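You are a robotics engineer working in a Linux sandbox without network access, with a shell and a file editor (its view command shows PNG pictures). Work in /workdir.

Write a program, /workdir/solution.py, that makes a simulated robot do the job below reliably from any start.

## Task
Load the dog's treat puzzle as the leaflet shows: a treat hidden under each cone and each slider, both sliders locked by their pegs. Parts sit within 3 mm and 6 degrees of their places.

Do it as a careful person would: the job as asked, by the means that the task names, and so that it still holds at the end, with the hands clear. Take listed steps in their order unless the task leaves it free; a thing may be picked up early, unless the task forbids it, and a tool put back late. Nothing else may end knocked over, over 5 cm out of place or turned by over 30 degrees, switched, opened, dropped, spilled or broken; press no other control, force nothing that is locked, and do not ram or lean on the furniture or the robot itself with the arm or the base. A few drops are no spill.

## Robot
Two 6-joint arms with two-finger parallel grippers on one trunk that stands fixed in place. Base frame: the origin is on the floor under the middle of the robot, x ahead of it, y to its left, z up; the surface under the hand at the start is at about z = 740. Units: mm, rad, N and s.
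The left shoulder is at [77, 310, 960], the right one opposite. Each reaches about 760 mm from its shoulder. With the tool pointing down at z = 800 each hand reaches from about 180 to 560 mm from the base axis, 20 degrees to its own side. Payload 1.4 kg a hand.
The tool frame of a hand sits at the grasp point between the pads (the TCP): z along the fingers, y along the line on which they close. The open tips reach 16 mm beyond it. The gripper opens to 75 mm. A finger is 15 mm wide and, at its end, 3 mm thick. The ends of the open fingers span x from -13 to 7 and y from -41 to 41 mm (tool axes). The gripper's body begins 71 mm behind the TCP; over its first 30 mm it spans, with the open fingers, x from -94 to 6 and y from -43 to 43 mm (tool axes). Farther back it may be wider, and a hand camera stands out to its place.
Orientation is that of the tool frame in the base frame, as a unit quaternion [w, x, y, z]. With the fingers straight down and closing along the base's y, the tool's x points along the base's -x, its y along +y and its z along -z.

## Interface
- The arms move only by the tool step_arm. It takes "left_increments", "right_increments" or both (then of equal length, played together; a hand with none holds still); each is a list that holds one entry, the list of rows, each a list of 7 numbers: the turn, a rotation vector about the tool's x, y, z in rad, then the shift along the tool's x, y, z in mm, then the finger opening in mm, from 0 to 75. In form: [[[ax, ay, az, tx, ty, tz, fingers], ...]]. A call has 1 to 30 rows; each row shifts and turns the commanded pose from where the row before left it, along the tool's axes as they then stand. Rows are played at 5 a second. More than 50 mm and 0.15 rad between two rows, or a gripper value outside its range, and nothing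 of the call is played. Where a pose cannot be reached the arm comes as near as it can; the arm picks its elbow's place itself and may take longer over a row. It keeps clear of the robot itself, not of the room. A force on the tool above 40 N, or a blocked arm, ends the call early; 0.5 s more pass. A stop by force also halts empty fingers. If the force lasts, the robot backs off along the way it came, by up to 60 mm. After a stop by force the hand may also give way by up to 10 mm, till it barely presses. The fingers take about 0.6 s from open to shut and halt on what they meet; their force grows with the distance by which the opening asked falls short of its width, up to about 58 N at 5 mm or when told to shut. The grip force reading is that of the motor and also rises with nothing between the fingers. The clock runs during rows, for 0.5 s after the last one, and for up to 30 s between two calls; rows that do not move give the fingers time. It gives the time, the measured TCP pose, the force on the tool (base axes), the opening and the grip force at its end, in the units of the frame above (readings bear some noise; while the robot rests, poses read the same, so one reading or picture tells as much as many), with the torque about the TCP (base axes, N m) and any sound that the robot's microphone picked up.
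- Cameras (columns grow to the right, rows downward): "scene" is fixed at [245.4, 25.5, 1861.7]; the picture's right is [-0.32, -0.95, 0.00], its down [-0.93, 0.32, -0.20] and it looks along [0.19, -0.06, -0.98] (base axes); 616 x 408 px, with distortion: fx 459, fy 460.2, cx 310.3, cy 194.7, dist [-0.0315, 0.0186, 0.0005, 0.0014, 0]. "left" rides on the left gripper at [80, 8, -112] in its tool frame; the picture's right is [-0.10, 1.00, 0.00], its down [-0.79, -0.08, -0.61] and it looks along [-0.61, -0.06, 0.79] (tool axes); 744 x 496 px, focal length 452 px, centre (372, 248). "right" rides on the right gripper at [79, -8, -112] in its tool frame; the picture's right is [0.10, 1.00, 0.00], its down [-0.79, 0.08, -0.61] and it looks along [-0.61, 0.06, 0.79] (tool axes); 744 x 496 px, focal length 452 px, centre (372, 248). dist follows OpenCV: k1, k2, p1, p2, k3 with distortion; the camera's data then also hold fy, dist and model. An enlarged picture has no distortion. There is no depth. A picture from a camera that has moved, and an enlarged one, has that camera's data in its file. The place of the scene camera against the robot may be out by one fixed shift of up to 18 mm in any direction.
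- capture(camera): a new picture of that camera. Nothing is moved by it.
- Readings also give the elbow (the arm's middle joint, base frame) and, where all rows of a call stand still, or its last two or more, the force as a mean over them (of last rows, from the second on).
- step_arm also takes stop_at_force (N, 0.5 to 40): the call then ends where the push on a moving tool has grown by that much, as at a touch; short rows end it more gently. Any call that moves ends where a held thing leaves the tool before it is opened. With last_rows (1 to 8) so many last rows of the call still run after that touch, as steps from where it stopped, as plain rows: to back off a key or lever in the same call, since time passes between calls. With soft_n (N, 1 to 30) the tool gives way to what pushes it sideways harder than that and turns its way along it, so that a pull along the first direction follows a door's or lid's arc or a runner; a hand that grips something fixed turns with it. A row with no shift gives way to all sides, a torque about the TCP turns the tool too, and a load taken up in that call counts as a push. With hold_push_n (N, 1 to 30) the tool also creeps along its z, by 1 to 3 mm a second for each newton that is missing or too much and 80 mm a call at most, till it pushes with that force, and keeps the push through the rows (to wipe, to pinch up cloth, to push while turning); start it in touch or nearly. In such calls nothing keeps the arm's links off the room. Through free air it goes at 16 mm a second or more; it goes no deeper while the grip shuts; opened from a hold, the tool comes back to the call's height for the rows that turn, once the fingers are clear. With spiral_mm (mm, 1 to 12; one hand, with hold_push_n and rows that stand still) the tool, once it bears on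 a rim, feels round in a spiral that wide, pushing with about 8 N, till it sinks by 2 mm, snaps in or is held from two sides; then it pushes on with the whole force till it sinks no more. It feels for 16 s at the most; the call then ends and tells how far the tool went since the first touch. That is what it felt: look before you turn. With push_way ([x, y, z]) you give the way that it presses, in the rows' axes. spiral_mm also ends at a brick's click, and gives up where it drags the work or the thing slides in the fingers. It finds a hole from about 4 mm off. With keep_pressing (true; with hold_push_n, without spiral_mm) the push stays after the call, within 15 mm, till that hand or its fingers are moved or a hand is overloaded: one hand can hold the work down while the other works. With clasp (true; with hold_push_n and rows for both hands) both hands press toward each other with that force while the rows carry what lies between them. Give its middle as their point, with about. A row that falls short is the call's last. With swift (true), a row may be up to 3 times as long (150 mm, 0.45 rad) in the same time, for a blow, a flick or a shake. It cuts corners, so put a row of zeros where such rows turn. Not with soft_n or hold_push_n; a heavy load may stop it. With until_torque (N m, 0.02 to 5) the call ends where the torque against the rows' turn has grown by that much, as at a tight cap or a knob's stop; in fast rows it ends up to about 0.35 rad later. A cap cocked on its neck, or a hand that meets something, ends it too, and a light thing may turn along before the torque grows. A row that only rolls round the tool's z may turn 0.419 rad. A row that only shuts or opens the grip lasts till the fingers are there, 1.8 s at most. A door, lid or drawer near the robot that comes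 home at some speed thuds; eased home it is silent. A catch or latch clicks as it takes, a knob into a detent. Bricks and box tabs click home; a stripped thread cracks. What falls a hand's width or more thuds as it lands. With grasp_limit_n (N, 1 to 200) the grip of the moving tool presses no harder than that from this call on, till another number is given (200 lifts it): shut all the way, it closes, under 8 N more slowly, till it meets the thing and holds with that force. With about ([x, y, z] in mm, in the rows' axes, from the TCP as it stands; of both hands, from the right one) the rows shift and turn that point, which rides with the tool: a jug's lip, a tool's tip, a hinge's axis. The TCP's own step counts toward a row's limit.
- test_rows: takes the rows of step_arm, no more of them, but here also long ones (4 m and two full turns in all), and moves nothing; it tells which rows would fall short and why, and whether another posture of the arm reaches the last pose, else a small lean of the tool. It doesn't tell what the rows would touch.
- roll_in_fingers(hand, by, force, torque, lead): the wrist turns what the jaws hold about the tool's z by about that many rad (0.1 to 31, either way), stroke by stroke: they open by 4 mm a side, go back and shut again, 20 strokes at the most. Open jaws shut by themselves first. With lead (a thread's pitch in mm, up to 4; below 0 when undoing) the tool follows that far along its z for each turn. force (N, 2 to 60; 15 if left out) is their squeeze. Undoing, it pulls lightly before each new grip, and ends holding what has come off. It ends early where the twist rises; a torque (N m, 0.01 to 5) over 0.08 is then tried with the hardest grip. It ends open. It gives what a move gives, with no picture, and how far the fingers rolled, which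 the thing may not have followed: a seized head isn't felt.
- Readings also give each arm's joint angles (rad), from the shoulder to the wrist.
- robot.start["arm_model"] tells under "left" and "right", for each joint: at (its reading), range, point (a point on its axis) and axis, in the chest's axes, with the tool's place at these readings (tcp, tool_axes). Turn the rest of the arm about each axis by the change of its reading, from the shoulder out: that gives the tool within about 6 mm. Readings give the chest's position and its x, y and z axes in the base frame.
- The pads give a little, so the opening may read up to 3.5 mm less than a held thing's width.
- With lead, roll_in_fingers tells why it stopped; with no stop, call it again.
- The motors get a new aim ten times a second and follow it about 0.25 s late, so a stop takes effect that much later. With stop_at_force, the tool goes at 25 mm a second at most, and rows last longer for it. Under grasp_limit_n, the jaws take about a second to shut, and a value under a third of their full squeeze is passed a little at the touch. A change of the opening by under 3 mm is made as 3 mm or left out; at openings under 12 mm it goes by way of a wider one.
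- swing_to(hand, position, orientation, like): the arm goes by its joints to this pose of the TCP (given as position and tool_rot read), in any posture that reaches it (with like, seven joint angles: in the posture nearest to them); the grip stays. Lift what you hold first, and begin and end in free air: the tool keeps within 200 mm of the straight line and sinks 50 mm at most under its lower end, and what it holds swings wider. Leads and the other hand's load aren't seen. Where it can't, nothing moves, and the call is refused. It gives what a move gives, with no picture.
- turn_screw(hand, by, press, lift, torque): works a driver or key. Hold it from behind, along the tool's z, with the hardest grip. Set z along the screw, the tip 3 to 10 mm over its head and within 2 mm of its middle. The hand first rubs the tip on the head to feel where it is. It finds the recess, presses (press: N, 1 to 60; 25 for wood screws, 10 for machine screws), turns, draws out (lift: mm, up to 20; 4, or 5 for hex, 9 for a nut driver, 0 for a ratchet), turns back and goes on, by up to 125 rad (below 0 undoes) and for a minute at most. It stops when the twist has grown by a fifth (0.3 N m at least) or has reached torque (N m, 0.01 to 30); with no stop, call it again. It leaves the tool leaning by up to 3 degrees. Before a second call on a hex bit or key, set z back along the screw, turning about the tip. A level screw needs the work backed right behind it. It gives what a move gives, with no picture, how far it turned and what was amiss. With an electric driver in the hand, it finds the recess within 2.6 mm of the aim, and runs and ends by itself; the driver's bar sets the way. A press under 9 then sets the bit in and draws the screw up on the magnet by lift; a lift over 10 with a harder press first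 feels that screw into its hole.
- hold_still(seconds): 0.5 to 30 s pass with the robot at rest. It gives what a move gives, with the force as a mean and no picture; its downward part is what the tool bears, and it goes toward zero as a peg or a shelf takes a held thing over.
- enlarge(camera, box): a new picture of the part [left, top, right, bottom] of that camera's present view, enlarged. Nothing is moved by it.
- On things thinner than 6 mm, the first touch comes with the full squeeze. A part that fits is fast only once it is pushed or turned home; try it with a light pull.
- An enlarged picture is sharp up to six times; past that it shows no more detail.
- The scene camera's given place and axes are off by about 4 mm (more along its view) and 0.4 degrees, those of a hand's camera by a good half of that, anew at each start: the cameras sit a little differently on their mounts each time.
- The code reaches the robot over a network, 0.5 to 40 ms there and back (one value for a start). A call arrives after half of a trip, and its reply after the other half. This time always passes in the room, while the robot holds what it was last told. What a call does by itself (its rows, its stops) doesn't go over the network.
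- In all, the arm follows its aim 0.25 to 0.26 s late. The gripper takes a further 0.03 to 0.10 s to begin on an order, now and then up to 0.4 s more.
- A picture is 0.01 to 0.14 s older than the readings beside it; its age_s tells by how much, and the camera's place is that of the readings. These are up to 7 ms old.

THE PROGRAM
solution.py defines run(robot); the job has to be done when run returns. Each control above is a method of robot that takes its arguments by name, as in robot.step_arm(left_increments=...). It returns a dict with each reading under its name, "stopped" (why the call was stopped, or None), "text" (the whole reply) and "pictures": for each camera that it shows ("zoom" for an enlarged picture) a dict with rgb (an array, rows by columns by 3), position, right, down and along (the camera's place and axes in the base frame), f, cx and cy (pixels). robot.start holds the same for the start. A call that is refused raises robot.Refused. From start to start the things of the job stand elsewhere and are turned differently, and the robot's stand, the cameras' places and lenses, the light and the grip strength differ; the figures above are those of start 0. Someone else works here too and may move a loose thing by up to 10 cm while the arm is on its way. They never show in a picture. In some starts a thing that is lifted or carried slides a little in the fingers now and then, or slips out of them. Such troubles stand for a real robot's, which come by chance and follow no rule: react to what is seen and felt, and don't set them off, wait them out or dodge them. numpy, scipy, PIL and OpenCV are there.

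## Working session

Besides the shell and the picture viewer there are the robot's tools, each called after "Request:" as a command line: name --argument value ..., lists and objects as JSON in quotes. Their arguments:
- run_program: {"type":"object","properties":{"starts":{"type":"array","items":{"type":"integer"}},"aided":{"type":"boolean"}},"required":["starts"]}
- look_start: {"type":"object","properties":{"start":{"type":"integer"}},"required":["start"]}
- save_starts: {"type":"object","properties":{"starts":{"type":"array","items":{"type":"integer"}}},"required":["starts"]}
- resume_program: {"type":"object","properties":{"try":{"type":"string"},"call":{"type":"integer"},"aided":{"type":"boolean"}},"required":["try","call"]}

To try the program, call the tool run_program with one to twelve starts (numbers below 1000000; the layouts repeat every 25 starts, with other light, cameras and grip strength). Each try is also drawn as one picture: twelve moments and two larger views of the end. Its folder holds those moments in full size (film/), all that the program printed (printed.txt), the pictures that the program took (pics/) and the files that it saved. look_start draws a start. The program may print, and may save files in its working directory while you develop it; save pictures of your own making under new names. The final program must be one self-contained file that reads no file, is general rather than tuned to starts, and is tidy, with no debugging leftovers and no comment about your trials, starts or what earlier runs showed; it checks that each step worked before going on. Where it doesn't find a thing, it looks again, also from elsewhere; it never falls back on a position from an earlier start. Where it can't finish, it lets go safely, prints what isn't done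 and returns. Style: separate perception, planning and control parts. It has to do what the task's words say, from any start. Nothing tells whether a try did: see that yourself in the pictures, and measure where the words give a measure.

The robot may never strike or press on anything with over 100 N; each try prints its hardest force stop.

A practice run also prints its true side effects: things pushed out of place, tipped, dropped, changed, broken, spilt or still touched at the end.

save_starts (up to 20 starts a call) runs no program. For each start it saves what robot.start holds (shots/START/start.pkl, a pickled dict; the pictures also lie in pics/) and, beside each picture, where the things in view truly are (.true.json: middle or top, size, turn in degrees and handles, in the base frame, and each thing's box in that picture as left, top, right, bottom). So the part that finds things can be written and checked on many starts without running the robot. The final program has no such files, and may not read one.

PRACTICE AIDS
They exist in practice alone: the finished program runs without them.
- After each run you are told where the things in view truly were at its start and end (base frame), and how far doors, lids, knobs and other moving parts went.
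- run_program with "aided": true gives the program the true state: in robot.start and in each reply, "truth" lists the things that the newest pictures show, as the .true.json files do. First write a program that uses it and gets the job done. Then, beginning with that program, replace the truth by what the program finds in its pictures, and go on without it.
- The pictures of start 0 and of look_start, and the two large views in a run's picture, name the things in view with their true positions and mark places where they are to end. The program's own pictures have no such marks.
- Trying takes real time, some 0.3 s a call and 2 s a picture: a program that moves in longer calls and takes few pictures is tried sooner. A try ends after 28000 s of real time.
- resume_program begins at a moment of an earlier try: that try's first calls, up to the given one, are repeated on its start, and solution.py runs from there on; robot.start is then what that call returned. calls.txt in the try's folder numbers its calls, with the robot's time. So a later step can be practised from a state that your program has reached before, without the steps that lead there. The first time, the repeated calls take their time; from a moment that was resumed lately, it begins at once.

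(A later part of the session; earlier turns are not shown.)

```bash
cd /workdir/dev; cat src/30_perception.py
```

```text
# ---------------------------------------------------------------- perception: pictures

COLOURS = {"cone": (-20, 20, 0.3), "treat": (20, 48, 0.25), "wood": (46, 70, 0.17),
           "peg": (68, 95, 0.4), "slider": (-150, -100, 0.25)}


def camera_pose(picture):
    left, _, right = np.linalg.svd(np.stack([picture["right"], picture["down"], picture["along"]], 1))
    pose = moved(*picture["position"])
    pose[:3, :3] = left @ right
    return pose


def grown(mask, pixels):
    return cv2.dilate(mask.astype(np.uint8), cv2.getStructuringElement(cv2.MORPH_ELLIPSE, (2 * pixels + 1,) * 2)) > 0


def opened(mask, pixels):
    return grown(~grown(~mask, pixels), pixels)


def blobs(mask, least):
    count, labels, stats, _ = cv2.connectedComponentsWithStats(mask.astype(np.uint8))
    return [labels == index for index in range(1, count) if stats[index, cv2.CC_STAT_AREA] >= least]


class Lens:
    """A pinhole camera at a pose in the world."""

    def __init__(self, picture, pose):
        self.pose, self.focal = pose, float(picture["f"])
        self.centre = np.array([picture["cx"], picture["cy"]]) - 0.5
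        self.size = np.array(picture["rgb"].shape[1::-1])

    @property
    def eye(self):
        return self.pose[:3, 3]

    def local(self, points):
        return (points - self.eye) @ self.pose[:3, :3]

    def pixels(self, points):
        local = self.local(points)
        return local[..., :2] / np.maximum(local[..., 2:], 5) * self.focal + self.centre

    def rays(self, pixels):
        flat = (np.asarray(pixels, float) - self.centre) / self.focal
        return np.concatenate([flat, np.ones_like(flat[..., :1])], -1) @ self.pose[:3, :3].T

    def at_height(self, pixels, height):
        rays = self.rays(pixels)
        return self.eye + rays * ((height - self.eye[2]) / np.minimum(rays[..., 2:], -1e-3))

    def lookup(self, image, pixels, outside):
        column, row = np.moveaxis(np.rint(np.clip(pixels, -9, 9999)).astype(int), -1, 0)
        inside = (column >= 2) & (column < self.size[0] - 2) & (row >= 2) & (row < self.size[1] - 2)
        return np.where(inside, image[row * inside, column * inside], outside)

    def silhouette(self, pieces, pose):
        """Mask of the convex pieces when they stand at this pose."""
        mask = np.zeros(self.size[::-1], np.uint8)
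        for piece in pieces:
            corners = np.clip(self.pixels(apply(pose, piece)), -4000, 4000)
            cv2.fillConvexPoly(mask, cv2.convexHull(np.rint(corners * 8).astype(np.int32)), 1, shift=3)
        return mask > 0


class View(Lens):
    """A white-balanced picture with its colour classes and a mask of what is covered."""

    def __init__(self, picture, pose, white):
        super().__init__(picture, pose)
        balanced = (picture["rgb"].astype(np.float32) + 3) * np.float32(white.mean() / white)
        self.image = cv2.GaussianBlur(balanced, (0, 0), 0.9)
        red, green, blue = np.moveaxis(np.log(cv2.GaussianBlur(balanced, (0, 0), 1.2)), -1, 0)
        self.light = (red + green + blue) / 3
        self.warmth = red - blue
        self.saturation = np.hypot(red - green, green - blue)
        hue = np.degrees(np.arctan2(green - blue, red - green))
        self.colour = {name: (hue > low) & (hue < high) & (self.saturation > least)
                       for name, (low, high, least) in COLOURS.items()}
        glare = (picture["rgb"][..., 0] > 242) & (hue > 46) & (hue < 105) & (np.abs(self.saturation - 0.32) < 0.22)
        self.colour["wood"] |= glare
        self.colour["peg"] &= ~glare
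        self.covered = np.zeros(hue.shape, bool)
        self.board = None

    def shows(self, points):
        """Which of these points are not hidden by the board, if its pose in this view is known."""
        if self.board is None:
            return np.ones(len(points), bool)
        to_board = inverse(self.board)
        return BOARD.shown(apply(to_board, points), apply(to_board, [self.eye])[0])

    def profiles(self, pixels, normals, reach):
        """Colours along short lines across the edges, at half-pixel steps."""
        steps = np.arange(-reach - 4, reach + 4.01, 0.5)
        lines = (pixels[:, None] + normals[:, None] * steps[:, None]).astype(np.float32)
        if not len(lines):
            return lines, np.zeros(lines.shape[:2] + (3,))
        colours = cv2.remap(self.image, lines[..., 0], lines[..., 1], cv2.INTER_CUBIC, borderMode=cv2.BORDER_REPLICATE)
        return lines, colours


def table_white(picture, pose, bare):
    """The colour of the table in this picture, at the spots that the test calls bare; None if too few show."""
    lens = Lens(picture, pose)
    pixels = grid(range(4, lens.size[0], 8), range(4, lens.size[1], 8)).astype(int)
    colours = cv2.blur(picture["rgb"], (5, 5))[pixels[:, 1], pixels[:, 0]] + 3.0
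    colours = colours[bare(lens.at_height(pixels, TABLE)) & (colours.min(1) > 50) & (colours.max(1) < 250)]
    if len(colours) < 200:
        return None
    colours = colours[colours.mean(1) >= np.median(colours.mean(1))]
    return np.median(colours / colours.mean(1, keepdims=True), 0)


# ---------------------------------------------------------------- perception: fitting edges

@dataclass
class Fit:
    pose: np.ndarray
    matched: int
    expected: int
    score: float

    @property
    def share(self):
        return self.matched / max(self.expected, 1)


def edge_normals(view, points, ways):
    pixels = view.pixels(points)
    tangent = unit(view.pixels(points + 0.1 * ways) - pixels)
    return pixels, np.stack([-tangent[:, 1], tangent[:, 0]], 1)


def strongest_peak(strength, allowed, reach, least):
    """Offset of the best peak on each profile, to a fraction of a pixel, and its strength (0 where there is none)."""
    offsets = np.linspace(-reach, reach, strength.shape[1])
    peak = np.zeros_like(allowed)
    peak[:, 1:-1] = (strength[:, 1:-1] >= strength[:, :-2]) & (strength[:, 1:-1] > strength[:, 2:])
    score = (allowed & peak & (strength > least)) * np.minimum(strength, 5 * least)
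    score = score * np.exp(-0.5 * (offsets / (0.8 * reach)) ** 2)
    row, best = np.arange(len(score)), np.clip(score.argmax(1), 1, len(offsets) - 2)
    before, top, after = (strength[row, best + step] for step in (-1, 0, 1))
    offset = offsets[best] + 0.25 * (before - after) / np.minimum(before - 2 * top + after, -1e-6)
    return np.where(score[row, best] > 0, offset, 0), np.where(score[row, best] > 0, top, 0)


def stiffness_of(doubt, yaw=0.0):
    """Inverse covariance for standard deviations of turns and shifts along level axes at this yaw."""
    axes = np.kron(np.eye(2), turned(Z, yaw)[:3, :3])
    return axes @ np.diag(np.asarray(doubt, float) ** -2) @ axes.T


def fit_edges(view, guess, match, reaches, stiffness, start=None):
    """Moves a pose until its edges lie on those of the picture.

    match(view, pose, reach) gives the edge points, their normals in the picture, the offsets found and their
    weights; stiffness is the inverse covariance of the guess, for turns and shifts in world axes.
    """
    pose = guess if start is None else start
    for reach in reaches:
        points, normals, offsets, weights = match(view, pose, reach)
        local = view.local(points)
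        slope = np.column_stack([normals, -np.sum(normals * local[:, :2], 1) / local[:, 2]]) / local[:, 2:]
        slope = view.focal * slope @ view.pose[:3, :3].T
        jacobian = np.hstack([np.cross(points - pose[:3, 3], slope), slope])
        drift, change = change_between(guess, pose), np.zeros(6)
        for _ in range(4):
            trust = weights / (1 + ((offsets - jacobian @ change) / (0.25 * reach)) ** 2) ** 2 * (2 / reach) ** 2
            information = jacobian.T @ (jacobian * trust[:, None]) + stiffness
            change = np.linalg.solve(information, jacobian.T @ (trust * offsets) - stiffness @ drift)
        pose = nudged(pose, change)
    misses = np.abs(offsets - jacobian @ change) / (0.5 * reach)
    return Fit(pose, int(np.sum((weights > 0) & (misses < 1))), len(misses), weights @ np.exp(-0.5 * misses ** 2))


def best_of(fits):
    return max(fits, key=lambda fit: fit.score)


def board_edges(view, pose):
    """The board's edges that should show: points, pixels, normals towards the lower side, and which are outer."""
    shown = BOARD.shown(BOARD.points, apply(inverse(pose), [view.eye])[0])
    points, outward = apply(pose, BOARD.points[shown]), BOARD.outward[shown] @ pose[:3, :3].T
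    pixels, normals = edge_normals(view, points, np.cross(pose[:3, 2], outward))
    normals *= np.sign(np.sum(normals * (view.pixels(points + 0.2 * outward) - pixels), 1))[:, None]
    return points, pixels, normals, BOARD.outer[shown]


def off_board(view):
    """Where the picture shows a finger or a part, so that it tells nothing about the board."""
    parts = np.any([view.colour[name] for name in ("cone", "treat", "peg", "slider")], 0)
    return grown(opened(parts, 2) | view.covered, 4)


def match_board(view, pose, reach, blocked):
    points, pixels, normals, outer = board_edges(view, pose)
    keep = ~view.lookup(blocked, pixels, True) & (view.local(points)[:, 2] > 20)
    points, pixels, normals, outer = points[keep], pixels[keep], normals[keep], outer[keep, None]
    lines, colours = view.profiles(pixels, normals, reach)
    light, warmth = colours.mean(2), colours[..., 0] - colours[..., 2]
    level = (light[:, 3:-13] + light[:, 13:-3]) / 2 + 8
    darker, paler = ((values[:, 6:-10] - values[:, 10:-6]) / level for values in (light, warmth))
    wood = view.lookup(view.colour["wood"], lines, False)
    allowed = ~view.lookup(blocked, lines[:, 8:-8], True) & wood[:, 3:-13] & (outer | wood[:, 13:-3])
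    strength = np.where(outer, np.maximum(paler, darker * (paler > 0)), darker)
    offsets, found = strongest_peak(strength, allowed, reach, 0.035)
    return points, normals, offsets, (found > 0) * 1.0


def fit_board(view, guess, doubt, reaches=(12, 8, 6, 4, 3, 2, 2)):
    return fit_edges(view, guess, partial(match_board, blocked=off_board(view)), reaches, stiffness_of(doubt))


def refind_board(view, guess):
    """Fits the board for a calibrated hand camera, from several starts within a few mm of the guess."""
    match, stiffness = partial(match_board, blocked=off_board(view)), stiffness_of([0.005] * 3 + [4, 4, 2.5])
    shifts = np.vstack([circle(0, 0, 1), circle(4, 2, 3), circle(-4, -2, 3)])
    return best_of(fit_edges(view, guess, match, (14, 10, 7, 5, 4, 3, 2, 2), stiffness, moved(*shift) @ guess)
                   for shift in shifts)


def search_board(view, guess):
    """A rough pose of the board for a hand camera that may point several degrees off."""
    usable, blocked = grown(view.colour["wood"], 2), off_board(view)
    distances = []
    for channel in (view.light, view.warmth):
        across, down = (cv2.Sobel(channel, cv2.CV_32F, *order) / -8 for order in ((1, 0), (0, 1)))
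        strong, way = (np.hypot(across, down) > 0.022) & usable & ~blocked, np.arctan2(down, across)
        for sector in range(12):
            edges = strong & (np.cos(way - sector * np.pi / 6) > 0.9)
            distances.append(cv2.distanceTransform((~edges).astype(np.uint8), cv2.DIST_L2, 3))
    distances = np.array(distances)
    points, pixels, normals, outer = board_edges(view, guess)
    near = np.flatnonzero(np.all((pixels > -60) & (pixels < view.size + 60), 1))[::3]
    layer = np.rint(np.arctan2(normals[near, 1], normals[near, 0]) / (np.pi / 6)).astype(int) % 12 + 12 * outer[near]
    random, scale = np.random.default_rng(0), np.array([0.05, 0.05, 0.04, 11, 11, 9])
    changes = random.normal(size=(4000, 6)) * scale
    for tolerance in (16, 12, 9, 7, 5, 4):
        turns = Rotation.from_rotvec(changes[:, :3]).as_matrix()
        seen = view.pixels(np.einsum("hij,nj->hni", turns, points[near] - view.eye) + view.eye + changes[:, None, 3:])
        column, row = np.moveaxis(np.clip(np.rint(seen).astype(int), 0, view.size - 1), -1, 0)
        score = np.where(view.lookup(blocked, seen, True), 0.3,
                         np.exp(-0.5 * (distances[layer, row, column] / tolerance) ** 2)).sum(1)
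        best = changes[np.argsort(-score)[:40]]
        first, second, third = best[random.integers(0, 40, (3, 900))]
        changes = np.vstack([best, first + (second - third) / 2 + random.normal(size=(900, 6)) * scale * 0.03])
    return nudged(moved(*view.eye), best[0]) @ moved(*-view.eye) @ guess


def part_edges(view, shape, pose):
    """A part's edges that should show: points, pixels, normals (outwards on the outline), and which are outline."""
    points, ways = shape.edges(apply(inverse(pose), [view.eye])[0])
    points = apply(pose, points)
    pixels, normals = edge_normals(view, points, ways @ pose[:3, :3].T)
    mask = view.silhouette(shape.pieces, pose)
    ahead, behind = (view.lookup(mask, pixels + step * normals, True) for step in (2.5, -2.5))
    normals[ahead & ~behind] *= -1
    keep = ~view.lookup(view.covered, pixels, True) & view.shows(points)
    return points[keep], pixels[keep], normals[keep], (ahead != behind)[keep]


def match_outline(view, pose, reach, shape, mask):
    points, pixels, normals, outline = part_edges(view, shape, pose)
    points, pixels, normals = points[outline], pixels[outline], normals[outline]
    lines, _ = view.profiles(pixels, normals, reach)
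    inside, free = view.lookup(mask, lines, False) * 1.0, ~view.lookup(view.covered, lines, True)
    strength = sum(inside[:, 8 - k:-8 - k] - inside[:, 8 + k:-8 + k] for k in (1, 3, 5, 7)) / 4
    offsets, found = strongest_peak(strength, free[:, :-16] & free[:, 16:], reach, 0.5)
    return points, normals, offsets, (found > 0) * 1.0


def match_creases(view, pose, reach, shape):
    points, pixels, normals, _ = part_edges(view, shape, pose)
    lines, colours = view.profiles(pixels, normals, reach)
    free = ~view.lookup(view.covered, lines, True)
    level = (colours[:, 3:-13] + colours[:, 13:-3]).mean(2) / 2 + 8
    strength = length(colours[:, 6:-10] - colours[:, 10:-6]) / level
    offsets, found = strongest_peak(strength, free[:, 4:-12] & free[:, 12:-4], reach, 0.04)
    return points, normals, offsets, np.minimum(found / 0.12, 1) ** 2


def part_mask(view, shape):
    mask = view.colour[shape.name]
    if shape is TREAT:
        top = opened(mask, 1)
        mask = mask | (view.colour["cone"] & (view.saturation < 0.7) & grown(top, int(view.focal / 25)))
    return opened(mask, 1) & ~view.covered


def fit_creases(view, shape, guess, stiffness, start):
    return fit_edges(view, guess, partial(match_creases, shape=shape), (6, 4, 3, 3, 3), stiffness, start)


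def fit_part(view, shape, guess, stiffness, loyalty=1.0):
    """Fits a part by its outline, then by its creases at several distances; loyalty favours the guess."""
    scale = view.focal / view.local(guess[:3, 3])[2]
    reaches = [round(max(scale * mm, 5)) for mm in (8, 5, 3, 1.5, 1)]
    rough = fit_edges(view, guess, partial(match_outline, shape=shape, mask=part_mask(view, shape)), reaches, stiffness)
    refine = partial(fit_creases, view, shape, guess, stiffness)
    nearer = unit(view.eye - apply(guess, [shape.height / 2 * UP])[0])
    kept = refine(guess)
    best = best_of([kept] + [refine(moved(*nearer * mm) @ rough.pose) for mm in (0, 1.5, 3, 4.5)])
    best = best_of([best] + [refine(moved(*nearer * mm) @ best.pose) for mm in (-2, -1, 1, 2)])
    return best if best.score > loyalty * kept.score else kept


def fit_shaded(view, shape, guess, stiffness):
    """Fits a part by its creases alone, from many starts; for when its colour does not show its outline."""
    scale = view.focal / view.local(guess[:3, 3])[2]
    reaches = [round(max(scale * mm, 3)) for mm in (2.5, 2, 1.3, 0.8, 0.4, 0, 0)]
    shifts = np.vstack([circle(0, 0, 1), circle(2.5, 0, 6), circle(5, 0, 10)]) @ view.pose[:3, :3].T
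    return best_of(fit_edges(view, guess, partial(match_creases, shape=shape), reaches, stiffness, moved(*shift) @ guess)
                   for shift in shifts)


def fit_seated(view, slot, near):
    """Fits the part that sits level in a slot; a slider is sought in its channel about the pose `near`."""
    shape, home = slot.shape, slot.home[:3, 3]
    if shape is SLIDER:
        places = np.unique(np.maximum(abs(near[0, 3]) + np.arange(-9, 10, 1.5), abs(home[0])))
        places = moved(np.sign(home[0]) * places, *home[1:]) @ turned(Z, np.pi * (near[0, 0] < 0))
    else:
        places = moved(*np.vstack([circle(0, 0, 1), circle(1.6, 0, 6), circle(3.2, 0, 12)]).T) @ slot.home
    stiffness = stiffness_of([0.003, 0.003, 0.02, 3, 0.7 if shape is SLIDER else 3, 0.15], heading(view.board))
    scale = view.focal / view.local(apply(view.board, [home]))[0, 2]
    reaches = [round(max(scale * mm, 3)) for mm in (1.5, 1, 0.6, 0.3, 0, 0)]
    return best_of(fit_edges(view, view.board @ place, partial(match_creases, shape=shape), reaches, stiffness)
                   for place in places)


def slide_onto(view, shape, guess, mask, reach=22):
    """The guess shifted across the line of sight onto a mask; its score counts the pixels hit less those missed."""
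    scale = view.focal / view.local(Thing(shape, guess).middle)[2]
    template, margin = view.silhouette(shape.pieces, guess), int(reach * scale)
    left, top, width, height = cv2.boundingRect(template.astype(np.uint8))
    if width * height < 50:
        return Fit(guess, 0, 0, 0.0)
    worth = np.pad(np.where(mask, 1, np.where(view.covered, 0, -0.5)).astype(np.float32), margin)
    score = cv2.matchTemplate(worth[top:top + height + 2 * margin, left:left + width + 2 * margin],
                              template[top:top + height, left:left + width].astype(np.float32), cv2.TM_CCORR)
    shift = (np.array(cv2.minMaxLoc(score)[3]) - margin) / scale
    pose = moved(*view.pose[:3, :2] @ shift) @ guess
    outline = view.silhouette(shape.pieces, pose)
    return Fit(pose, (outline & mask).sum(), max((outline & ~view.covered).sum(), 0.4 * outline.sum()), score.max())


def search_part(view, shape, guesses, stiffness):
    """Fits a part from those of many guesses that cover its colour best."""
    mask = part_mask(view, shape)
    slid = sorted((slide_onto(view, shape, guess, mask) for guess in guesses), key=lambda fit: fit.score)
    fits = [fit_part(view, shape, fit.pose, stiffness) for fit in slid[-6:]]
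    return max(fits, key=lambda fit: fit.score * colour_match(view, shape, fit))


def colour_match(view, shape, fit):
    """A weight for a fit that grows with how much of the part has the right colour."""
    return 0.4 + coverage(view, shape, fit.pose)


def coverage(view, shape, pose, shown=True):
    """How much of what the board lets show of a part (or of what it should hide) has the part's colour."""
    inner = apply(pose, shape.corners * (0.7, 0.7, 0.9))
    pixels = view.pixels(inner[view.shows(inner) == shown])
    pixels = pixels[~view.lookup(view.covered, pixels, True)]
    return view.lookup(part_mask(view, shape), pixels, False).mean() if len(pixels) > 12 else 0.0


def fingertip_shift(view, tool, opening):
    """How far the camera sits from its given place, in the tool frame; None if the tips do not stand out."""
    tips = apply(tool, [(5.5, side * opening / 2, TIP) for side in (1, -1)])
    pixels, reach = view.pixels(tips), view.focal / 22
    across = unit(pixels[0] - pixels[1])
    rows, columns = np.mgrid[:view.size[1], :view.size[0]]
    found = []
    for pixel, side in zip(pixels, (1, -1)):
        near = np.hypot(columns - pixel[0], rows - pixel[1]) < reach
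        dark, bright = np.percentile(view.light[near], (4, 70))
        finger = opened(view.light < np.log((np.exp(dark) + np.exp(bright)) / 2), 1) & near
        if bright - dark < 0.45 or not 0.02 < finger.sum() / near.sum() < 0.55 or len(blobs(finger, 1)) > 1:
            return None
        spots = np.column_stack([columns[finger], rows[finger]])
        found.append(spots[np.argsort(spots @ (np.array([across[1], -across[0]]) * np.sign(across[0])
                                               - 0.7 * side * across))[-3:]].mean(0))
    squares = [np.eye(3) - np.outer(ray, ray) for ray in unit(view.rays(found))]
    eye = np.linalg.solve(sum(squares), sum(square @ tip for square, tip in zip(squares, tips)))
    miss = max(length(square @ (tip - eye)) for square, tip in zip(squares, tips))
    return (eye - view.eye) @ tool[:3, :3] if miss < 0.5 and length(eye - view.eye) < 12 else None


def enlarged(robot, camera, lens, points):
    pixels = np.clip(lens.pixels(points), 0, lens.size)
    low, high = pixels.min(0), pixels.max(0)
    half = lens.size / 2 * np.clip(np.max((high - low) / lens.size), 1 / 6, 1)
    middle = np.clip((low + high) / 2, half, lens.size - half)
    box = [int(round(value)) for value in (*(middle - half), *(middle + half))]
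    return robot.enlarge(camera=camera, box=box)["pictures"]["zoom"]
```

```bash
cd /workdir/dev; cat src/32_scene.py src/50_arm.py src/70_job.py
```

```text
# ---------------------------------------------------------------- perception: finding things

def over_table(table, points, margin=0.0):
    x, y = points[..., 0], points[..., 1] - table[1, 3]
    return (x > TABLE_NEAR + margin) & (x < TABLE_FAR - margin) & (np.abs(y) < TABLE_HALF_WIDTH - margin)


def find_table(view):
    """Pose of the table's middle line, from the steps in colour at its two side edges."""
    middles, score = np.arange(-320, 100, 4.0), 0
    for side in (1, -1):
        inner, outer = (view.pixels(apply(on_table(0, middles, 0), grid(range(250, 880, 10), [side * y], [0])))
                        for y in (TABLE_HALF_WIDTH - 9, TABLE_HALF_WIDTH + 9))
        step = sum(np.abs(view.lookup(channel, inner, np.nan) - view.lookup(channel, outer, np.nan))
                   for channel in (view.light, view.saturation))
        score += np.nansum(np.minimum(step, 0.4) * (view.lookup(view.saturation, inner, 1) < 0.13), 1)
    return on_table(0, middles[score.argmax()], 0)


def mosaic(tiles):
    """Joins enlarged pictures of one camera into a single picture."""
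    focal = max(tile["f"] for tile in tiles)
    spans = np.array([(np.array([(0, 0), tile["rgb"].shape[1::-1]]) - (tile["cx"], tile["cy"])) * focal / tile["f"]
                      for tile in tiles])
    low, high = spans[:, 0].min(0), spans[:, 1].max(0)
    canvas = np.zeros((*np.ceil(high - low).astype(int)[::-1], 3), np.uint8)
    for tile, span in zip(tiles, spans):
        scale = focal / tile["f"]
        shift = span[0] - low + (scale - 1) / 2
        cv2.warpAffine(tile["rgb"], np.array([[scale, 0, shift[0]], [0, scale, shift[1]]]), canvas.shape[1::-1],
                       canvas, cv2.INTER_LINEAR, cv2.BORDER_TRANSPARENT)
    return dict(tiles[0], rgb=canvas, f=focal, cx=-low[0], cy=-low[1])


def find_leaflet(view):
    """Pose of the middle of the leaflet's front edge, from the coloured marks printed on it."""
    x, y, yaw = grid(np.arange(540, 860, 5), np.arange(-400, 250, 5), np.radians(np.arange(-21, 22, 3))).T
    poses = on_table(x, y, yaw)
    hits = sum(view.lookup(view.colour[name], view.pixels(apply(
        poses @ turned(Y, LEAFLET_LEAN), [(0, *mark) for mark in marks])), False).sum(1)
        for name, marks in LEAFLET_MARKS.items())
    best = hits == hits.max()
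    return on_table(*(np.median(values[best]) for values in (x, y, yaw))) if hits.max() >= 9 else None


def best_silhouette(view, pieces, blob, rests):
    """Of these resting poses, the one that covers a blob best when slid over it, and the share of it that is hit."""
    rows, columns = np.nonzero(blob)
    centre, middle = np.array([columns.mean(), rows.mean()]), np.vstack(pieces).mean(0, keepdims=True)
    window = copy.copy(view)
    corners = apply(rests[0], np.vstack(pieces))
    spot = view.at_height(centre, corners[:, 2].mean())
    half = int(1.3 * length(corners - corners.mean(0)).max() * view.focal / max(view.local(spot)[2], 80)) + 2
    window.centre, window.size = view.centre - centre + half, np.array([2 * half + 1] * 2)
    low, high = np.array([columns.min(), rows.min()]), np.array([columns.max(), rows.max()])
    worth = np.pad(np.where(blob, 1, np.where(view.covered, 0, -1)).astype(np.float32), half)
    worth = worth[low[1]:high[1] + 2 * half + 1, low[0]:high[0] + 2 * half + 1]
    results = []
    for rest in rests:
        anchor = apply(rest, middle)[0]
        template = window.silhouette(pieces, moved(*view.at_height(centre, anchor[2]) - anchor) @ rest)
        _, score, _, place = cv2.minMaxLoc(cv2.matchTemplate(worth, template.astype(np.float32), cv2.TM_CCORR))
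        score *= 1 if lean(rest) < 0.1 else 0.9
        results.append((score, moved(*view.at_height(low + place, anchor[2]) - anchor) @ rest))
    pose = max(results, key=lambda result: result[0])[1]
    outline = view.silhouette(pieces, pose)
    return pose, (outline & blob).sum() / max((outline & ~view.covered).sum(), 0.5 * outline.sum(), 1)


def find_board(view, doubt):
    """The board's fit anywhere in the uncovered part of a view, or None."""
    wood = opened(view.colour["wood"] & ~view.covered, 2)
    fits = []
    for blob in sorted(blobs(wood, 3000), key=np.sum)[-2:]:
        pose, share = best_silhouette(view, BOARD.block.pieces, blob, on_table(0, 0, np.radians(np.arange(0, 180, 3))))
        if share > 0.35:
            fits += [fit_board(view, pose @ turned(Z, flip), doubt) for flip in (0, np.pi)]
    best = max(fits, key=lambda fit: fit.matched, default=None)
    return best if best and best.matched > 200 and best.share > 0.45 else None


def standing_poses(shape):
    return turned(Z, np.radians(np.arange(0, 180, 6)) if shape is SLIDER else [0.0])


def leaning_poses(shape):
    leans = turned(Y, np.radians(np.arange(15, 121, 15)))[:, None] @ standing_poses(shape)[::8]
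    return shape.toppled(leans.reshape(-1, 4, 4), 18)


def settled(view, shape, pose):
    """The pose moved along the line of sight until the part rests on the board or on the table."""
    ray = Thing(shape, pose).middle - view.eye
    poses = moved(*np.outer(np.arange(-40, 40, 0.5), ray / -ray[2]).T) @ pose
    points = apply(inverse(view.board) @ poses, np.vstack([shape.corners, shape.corners * (0.5, 0.5, 1)]))
    return poses[max(np.argmax(np.any(BOARD.surface(points, -1.5) > points[..., 2], 1)) - 1, 0)]


def locate(view, shape, blob):
    """The pose of the part that shows as this blob, on the table or else on the board, and how well it covers it."""
    lenient = copy.copy(view)
    others = np.any([view.colour[other.name] for other in SHAPES if other is not shape], 0)
    lenient.covered = view.covered | (view.silhouette(BOARD.block.pieces, view.board) | opened(others, 2)) & ~blob
    rests = np.concatenate([standing_poses(shape), shape.toppled(shape.fallen, 36)])
    pose, share = best_silhouette(lenient, shape.pieces, blob, raised(rests, TABLE))
    if coverage(view, shape, pose, shown=False) < 0.6:
        return pose, share
    rests = np.concatenate([standing_poses(shape), leaning_poses(shape)])
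    pose, share = best_silhouette(view, shape.pieces, blob, raised(rests, TABLE + BOARD.SEAT))
    return settled(view, shape, pose), share


def find_things(view, shape):
    """All parts of a shape that show in the uncovered part of a view."""
    things = []
    bare = (view.saturation < 0.2) & (view.light > np.percentile(view.light, 90) - 0.9)
    queue = blobs(part_mask(view, shape), 40)
    while queue:
        blob = queue.pop()
        spot = view.at_height(np.argwhere(blob).mean(0)[::-1], TABLE + shape.height / 2)
        size = 2 * shape.radius * shape.height * (view.focal / view.local(spot)[2]) ** 2
        if not 0.3 * size < blob.sum() < 8 * size:
            continue
        pose, share = locate(view, shape, blob)
        outline = grown(view.silhouette(shape.pieces, pose), 2)
        ring = grown(outline, 4) & ~outline & ~view.covered
        if share > 0.62 and ring.any() and (bare | view.colour["wood"])[ring].mean() > 0.4:
            things.append(Thing(shape, pose))
            queue += blobs(blob & ~outline, 40)
    return things


def find_in_slot(view, slot):
    """The pose on the board of the part that sits in a slot, or None if there is none."""
    places = straight(slot.home, slot.entry, 19 if slot.shape is SLIDER else 1)
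    shares = [coverage(view, slot.shape, view.board @ place) for place in places]
    if max(shares) < 0.4:
        return None
    fit = fit_seated(view, slot, places[np.argmax(shares)])
    place = inverse(view.board) @ fit.pose
    seated = slot.shape in (TREAT, SLIDER) or length((place - slot.home)[:2, 3]) < 2
    return place if seated and fit.share > 0.5 and coverage(view, slot.shape, fit.pose) > 0.6 else None


class SceneCamera:
    """The fixed camera, whose frame (set to the table's height) serves as the world frame."""

    def __init__(self, robot):
        self.robot, self.picture = robot, robot.start["pictures"]["scene"]
        self.pose = camera_pose(self.picture)
        white = table_white(self.picture, self.pose, partial(over_table, on_table(0, -110, 0), margin=130))
        self.white = np.ones(3) if white is None else white
        self.table = find_table(View(self.picture, self.pose, self.white))

    def look(self, points):
        """A view that holds these points, put together from four enlarged pictures."""
        lens = Lens(self.picture, self.pose)
        corners = np.clip(lens.pixels(points), 0, lens.size)
        middle, span = (corners.min(0) + corners.max(0)) / 2, np.ptp(corners, axis=0)
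        size = lens.size * max(np.max(span / lens.size) * 0.55, 1 / 6)
        origins = np.clip(middle - size / 2 + grid((-1, 1), (-1, 1)) * np.maximum(span - size, 0) / 2, 0, lens.size - size)
        tiles = [self.robot.enlarge(camera="scene", box=[int(value) for value in (*origin, *(origin + size))])
                 for origin in np.unique(origins, axis=0)]
        return View(mosaic([tile["pictures"]["zoom"] for tile in tiles]), self.pose, self.white)


# ---------------------------------------------------------------- control: one arm

LAST_ROOM = np.array([0.02, 0.02, 0.28, 0.02, 0.02, 0.02])


class Arm:
    """Moves one arm to true poses and looks through its camera."""

    def __init__(self, robot, hand, calibration):
        self.robot, self.hand, self.calibration = robot, hand, calibration
        self.reply = robot.start
        self.command = self.reading
        self.opening = WIDE_OPEN
        self.picture = robot.start["pictures"][hand]
        self.mount = inverse(self.reading) @ camera_pose(self.picture)
        self.whites = []

    def read(self, name):
        return self.reply[f"{self.hand}_{name}"]

    @property
    def reading(self):
        pose = moved(*self.read("position"))
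        pose[:3, :3] = Rotation.from_quat(np.roll(self.read("tool_rot"), -1)).as_matrix()
        return pose

    @property
    def joints(self):
        return joint_angles(self.hand, self.reading)

    @property
    def pose(self):
        return self.calibration.true_pose(self.hand, self.joints)

    def play(self, commands, **options):
        """Plays one row for each commanded pose."""
        for first in range(0, len(commands), 30):
            rows = []
            for command in commands[first:first + 30]:
                step = inverse(self.command) @ command
                row = [*Rotation.from_matrix(step[:3, :3]).as_rotvec(), *step[:3, 3], self.opening]
                rows.append([float(value) for value in row])
                self.command = command
            try:
                self.reply = self.robot.step_arm(**{f"{self.hand}_increments": [rows]}, **options)
                trouble = self.reply["stopped"] or next((name for name in self.reply if "out of reach" in name), None)
            except self.robot.Refused as refusal:
                trouble = str(refusal)
            if trouble:
                self.command = self.reading
                raise Setback(f"the {self.hand} arm's move ended early ({trouble})")

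    def resync(self):
        """In free air: takes up half of the drift between the supposed command and the reading."""
        self.command = nudged(self.command, change_between(self.command, self.reading) / 2)

    def relax(self):
        """Takes the command back to where the tool has come to rest."""
        self.play(list(straight(self.command, self.reading, 4)[1:]))

    def sweep(self, shift):
        """Shifts the command slowly from where it is, so that a push against something is kept."""
        self.play(list(straight(self.command, moved(*shift) @ self.command, int(length(shift)) + 2)[1:]))

    def stir(self, radius):
        """Takes the command slowly round a level circle and back, keeping the push."""
        ring = circle(radius, 0, 16)
        shifts = np.vstack([ring[0] / 2, ring, ring[0], ring[0] / 2, np.zeros((2, 3))])
        self.play(list(moved(*shifts.T) @ self.command))

    def wait(self, rows=2, **options):
        self.play([self.command] * rows, **options)

    def set_opening(self, opening, **options):
        self.opening = float(opening)
        self.wait(3, **options)

    def follow(self, path, stride=25.0, rest=0, **options):
        """Goes along a path of joint readings, more slowly where the elbow is nearly straight."""
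        poses = tool_pose(self.hand, path)
        stretch = 1 / np.sin(np.maximum(path[:, 2] - ELBOW_KINK, 0.1) / 2)
        turns = Rotation.from_matrix(np.swapaxes(poses[1:, :3, :3], 1, 2) @ poses[:-1, :3, :3]).magnitude()
        effort = np.max([length(np.diff(poses[:, :3, 3], axis=0)) / stride, turns / 0.09,
                         np.abs(np.diff(path, axis=0)).max(1) / 0.11, np.abs(np.diff(stretch)) / 0.15], 0)
        effort = np.concatenate([[0], np.cumsum(effort + 1e-9)])
        count = int(effort[-1]) + 1
        marks = np.append(np.arange(0.5, count), [count] * (1 + rest)) * effort[-1] / count
        rows = np.stack([np.interp(marks, effort, column) for column in path.T], 1)
        self.play(list(tool_pose(self.hand, rows)), **options)

    def move(self, goal, stride=10.0, rest=1, **options):
        """Goes straight to a true pose."""
        if not self.reaches(goal):
            raise Setback(f"the {self.hand} arm does not reach there")
        self.follow(self.calibration.read_joints(self.hand, straight(self.pose, goal)), stride, rest, **options)

    def reaches(self, goal):
        here, there = self.calibration.room(self.hand, self.calibration.read_joints(self.hand, np.array([self.pose, goal])))
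        return np.all(there > np.minimum(LAST_ROOM, here - 0.01))

    def rise(self, height, stride=6.0, rest=1):
        """Goes up; where the arm cannot go straight up, it gives way to the side as little as it has to."""
        shifts = np.vstack([circle(0, height, 1)] + [circle(share * height, height, 12) for share in (0.2, 0.5, 1)])
        goals = moved(*shifts.T) @ self.pose
        self.move(next(filter(self.reaches, goals), goals[0]), stride, rest)

    def view(self, picture):
        pose = self.pose @ self.mount
        view = View(picture, pose, np.median(self.whites, 0) if self.whites else np.ones(3))
        fingers = [np.vstack([finger_corners(self.read("width"), side, depth) for depth in (0, 70)]) for side in (1, -1)]
        body = grid([-94, 8], [-70, 70], [-52, -70])
        view.covered = grown(view.silhouette(fingers + [body], self.pose), int(view.focal / 110))
        return view

    def look(self, bare=None):
        """A new view; given a test for spots of bare table, the white balance is learnt from it."""
        picture = self.robot.capture(camera=self.hand)["pictures"][self.hand]
        white = table_white(picture, self.pose @ self.mount, bare) if bare else None
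        if white is not None:
            self.whites.append(white)
        return self.view(picture)

    def look_closely(self, points):
        """An enlarged view that holds these points."""
        lens = Lens(self.picture, self.pose @ self.mount)
        return self.view(enlarged(self.robot, self.hand, lens, points))


# ---------------------------------------------------------------- control: the job

MOST_STEPS, MOST_SETBACKS, MOST_CORRECTIONS, MOST_SEARCHES = 100, 12, 4, 2
PATIENCE = 4


class Job:
    """Surveys the table and carries out one step at a time until the puzzle is loaded."""

    def __init__(self, robot):
        self.scene, self.calibration = SceneCamera(robot), Calibration()
        self.world = World(self.scene.table)
        self.planner = Planner(self.world, self.calibration)
        self.handlers = {hand: Handler(Arm(robot, hand, self.calibration), self.world, self.planner) for hand in SIDE}
        self.parked, self.calibrated, self.corrections, self.vain_searches = set(), set(), Counter(), 0
        self.working = self.reached_for = None
        self.setbacks = []

    def use(self, hand):
        self.park(but=hand)
        self.parked.discard(hand)
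        self.working = self.handlers[hand]
        return self.working

    def park(self, but=None):
        """Takes the hands out of the way; one that holds a part waits low over the table."""
        for hand in sorted(set(SIDE) - self.parked - {but}):
            handler, eye = self.handlers[hand], self.scene.pose[:3, 3]
            handler.retreat()
            if handler.holds():
                handler.travel(*self.planner.waiting_poses(hand, handler.arm.pose, eye)[:12], rest=1)
            else:
                handler.travel(*self.planner.parking_poses(hand, eye), rest=1)
                self.parked.add(hand)

    def look(self, points):
        view = self.scene.look(points)
        for hand, handler in self.handlers.items():
            view.covered |= view.silhouette(arm_pieces(hand, self.calibration.true_joints(hand, handler.arm.pose)), np.eye(4))
        return view

    def survey(self):
        self.park()
        view = self.look(apply(self.world.table, grid((TABLE_NEAR, TABLE_FAR), (-570, 570), (0, 100))))
        self.locate_board(view)
        if self.reached_for:
            self.inspect_slots()
        self.list_things(view)

    def locate_board(self, view):
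        world, leaflet = self.world, find_leaflet(view)
        world.leaflet = world.leaflet if leaflet is None else leaflet
        world.mask_surroundings(view, 1)
        fit = find_board(view, [0.005, 0.005, 0.1, 15, 15, 12 if world.board is None else 0.1])
        if fit is None:
            raise Setback("the board is not to be seen")
        if world.board is None:
            view.pose = self.scene.pose = raised(self.scene.pose, TABLE - fit.pose[2, 3])
        world.board = on_table(*fit.pose[:2, 3], heading(fit.pose))

    def inspect_slots(self):
        """Finds which slots hold their parts, and how; what is covered or out of sight counts as unchanged."""
        world = self.world
        view = self.look(apply(world.board, BOARD.block.pieces[0] * (1.08, 1.1, 1.8)))
        view.board = fit_board(view, world.board, [0.002, 0.002, 0.004, 1, 1, 0.1], (6, 4, 3, 2, 2)).pose
        for slot in sorted(SLOTS, key=lambda slot: slot.cover is not None):
            around = apply(view.board @ world.placed.get(slot, slot.home), circle(slot.shape.radius, slot.shape.height, 8))
            if slot.cover not in world.placed and not view.lookup(view.covered, view.pixels(around), True).any():
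                world.placed[slot] = find_in_slot(view, slot)
                if world.placed[slot] is None:
                    del world.placed[slot]

    def list_things(self, view):
        """Lists the loose parts; where too few show, those known from before are taken to be still there."""
        world = self.world
        before, world.loose = world.loose, world.find_loose(view, SHAPES, 2)
        world.add([thing for thing in before if thing is not self.reached_for and world.missing(thing.shape)])
        world.hidden = view.lookup(view.covered, view.pixels(world.spots), True) | ~view.shows(world.spots)

    def calibrate(self, hand):
        """Calibrates an arm against the board, which has to stay put meanwhile."""
        board = self.world.board
        self.calibration.forget(hand)
        self.use(hand).calibrate()
        self.world.platform = self.calibration.robot_pose
        self.survey()
        if length(apply(self.world.board, BOARD.outline) - apply(board, BOARD.outline)).max() < 3:
            self.calibrated.add(hand)

    def search(self):
        """Looks over the table with the hands' cameras until no part is missing."""
        self.vain_searches += 1
        for hand, pose in self.planner.search_views(12):
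            self.use(hand).look_around(pose)
            if not any(map(self.world.missing, SHAPES)):
                self.vain_searches = 0
                break

    def correct(self, slot):
        self.corrections[slot] += 1
        if slot.shape is TREAT:
            hand, touch = self.planner.stroking(slot)
            self.use(hand).centre_treat(slot, touch)
            if slot in self.world.askew(TREAT):
                raise Setback(f"the {slot.name} is still off the middle of its well")
        else:
            hand, grip = self.planner.sliding(slot)
            self.use(hand).reach_slider(slot, grip)
            self.use(hand).slide(slot)

    def fetch(self, shape):
        """Brings one part of this shape on its way; those that may have fallen come first."""
        for thing in [thing for thing in self.world.loose if thing.shape is shape and self.planner.doubtful(thing)]:
            hand, pose = self.planner.close_look(thing)
            self.use(hand).examine(thing, pose)
            if thing in self.world.loose and (thing.on_board or not thing.upright):
                transfer = self.planner.retrieval(thing, self.planner.free_spots(3, thing))
                if transfer:
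                    return self.carry_out(transfer)
        return self.carry_out(self.planner.next_transfer(shape))

    def carry_out(self, transfer):
        handler = self.use(transfer.hand)
        if not handler.held:
            self.reached_for = transfer.thing
            handler.pick(transfer.thing, transfer.grip, transfer.width)
        if transfer.slot:
            handler.place(transfer.slot)
        else:
            handler.set_down(transfer.spot)

    def next_step(self):
        """What is to be done next, or None."""
        for hand, handler in self.handlers.items():
            if hand not in self.calibrated:
                return partial(self.calibrate, hand)
            if handler.holds():
                return partial(self.carry_out, self.planner.onward(hand, handler.held, handler.free_opening(handler.held.shape)))
        if any(map(self.world.missing, SHAPES)) and self.vain_searches < MOST_SEARCHES:
            return self.search
        for shape in SHAPES:
            for slot in self.world.askew(shape):
                if shape in (TREAT, SLIDER) and self.corrections[slot] < MOST_CORRECTIONS:
                    return partial(self.correct, slot)
            if self.world.vacant(shape):
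                return partial(self.fetch, shape)
        return None

    def step(self):
        """Looks at the scene, unless a slip is all that has happened, and does one step; tells whether there was one."""
        self.working = None
        if len(self.setbacks) >= PATIENCE:
            self.empty_hands()
        if not (self.setbacks and isinstance(self.setbacks[-1], Slip) and any(map(Handler.holds, self.handlers.values()))):
            self.survey()
        action = self.next_step()
        if action:
            action()
        return action is not None

    def empty_hands(self):
        """Puts down on bare table whatever is held."""
        self.park()
        for handler in filter(Handler.holds, self.handlers.values()):
            handler.let_go()
            self.setbacks = self.setbacks[-1:]

    def do(self):
        for _ in range(MOST_STEPS):
            try:
                if not self.step():
                    break
                self.setbacks = []
            except Setback as setback:
                print(f"Looking again: {setback}.")
                if self.working and not isinstance(setback, Slip):
                    self.planner.mishaps.append((self.working.hand, self.working.arm.pose))
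                self.setbacks.append(setback)
                if len(self.setbacks) == MOST_SETBACKS:
                    break
        self.finish()

    def finish(self):
        """Puts down whatever is still held, clears the hands and tells what is not done."""
        for action in (self.empty_hands, self.park):
            with suppress(Setback):
                action()
        undone = [f"the {slot.name} is not in its place" for slot in SLOTS
                  if slot not in self.world.placed or length(self.world.offset(slot)) > 3]
        print("Not done: " + "; ".join(undone) + "." if undone else "The puzzle is loaded.")


def run(robot):
    Job(robot).do()
```

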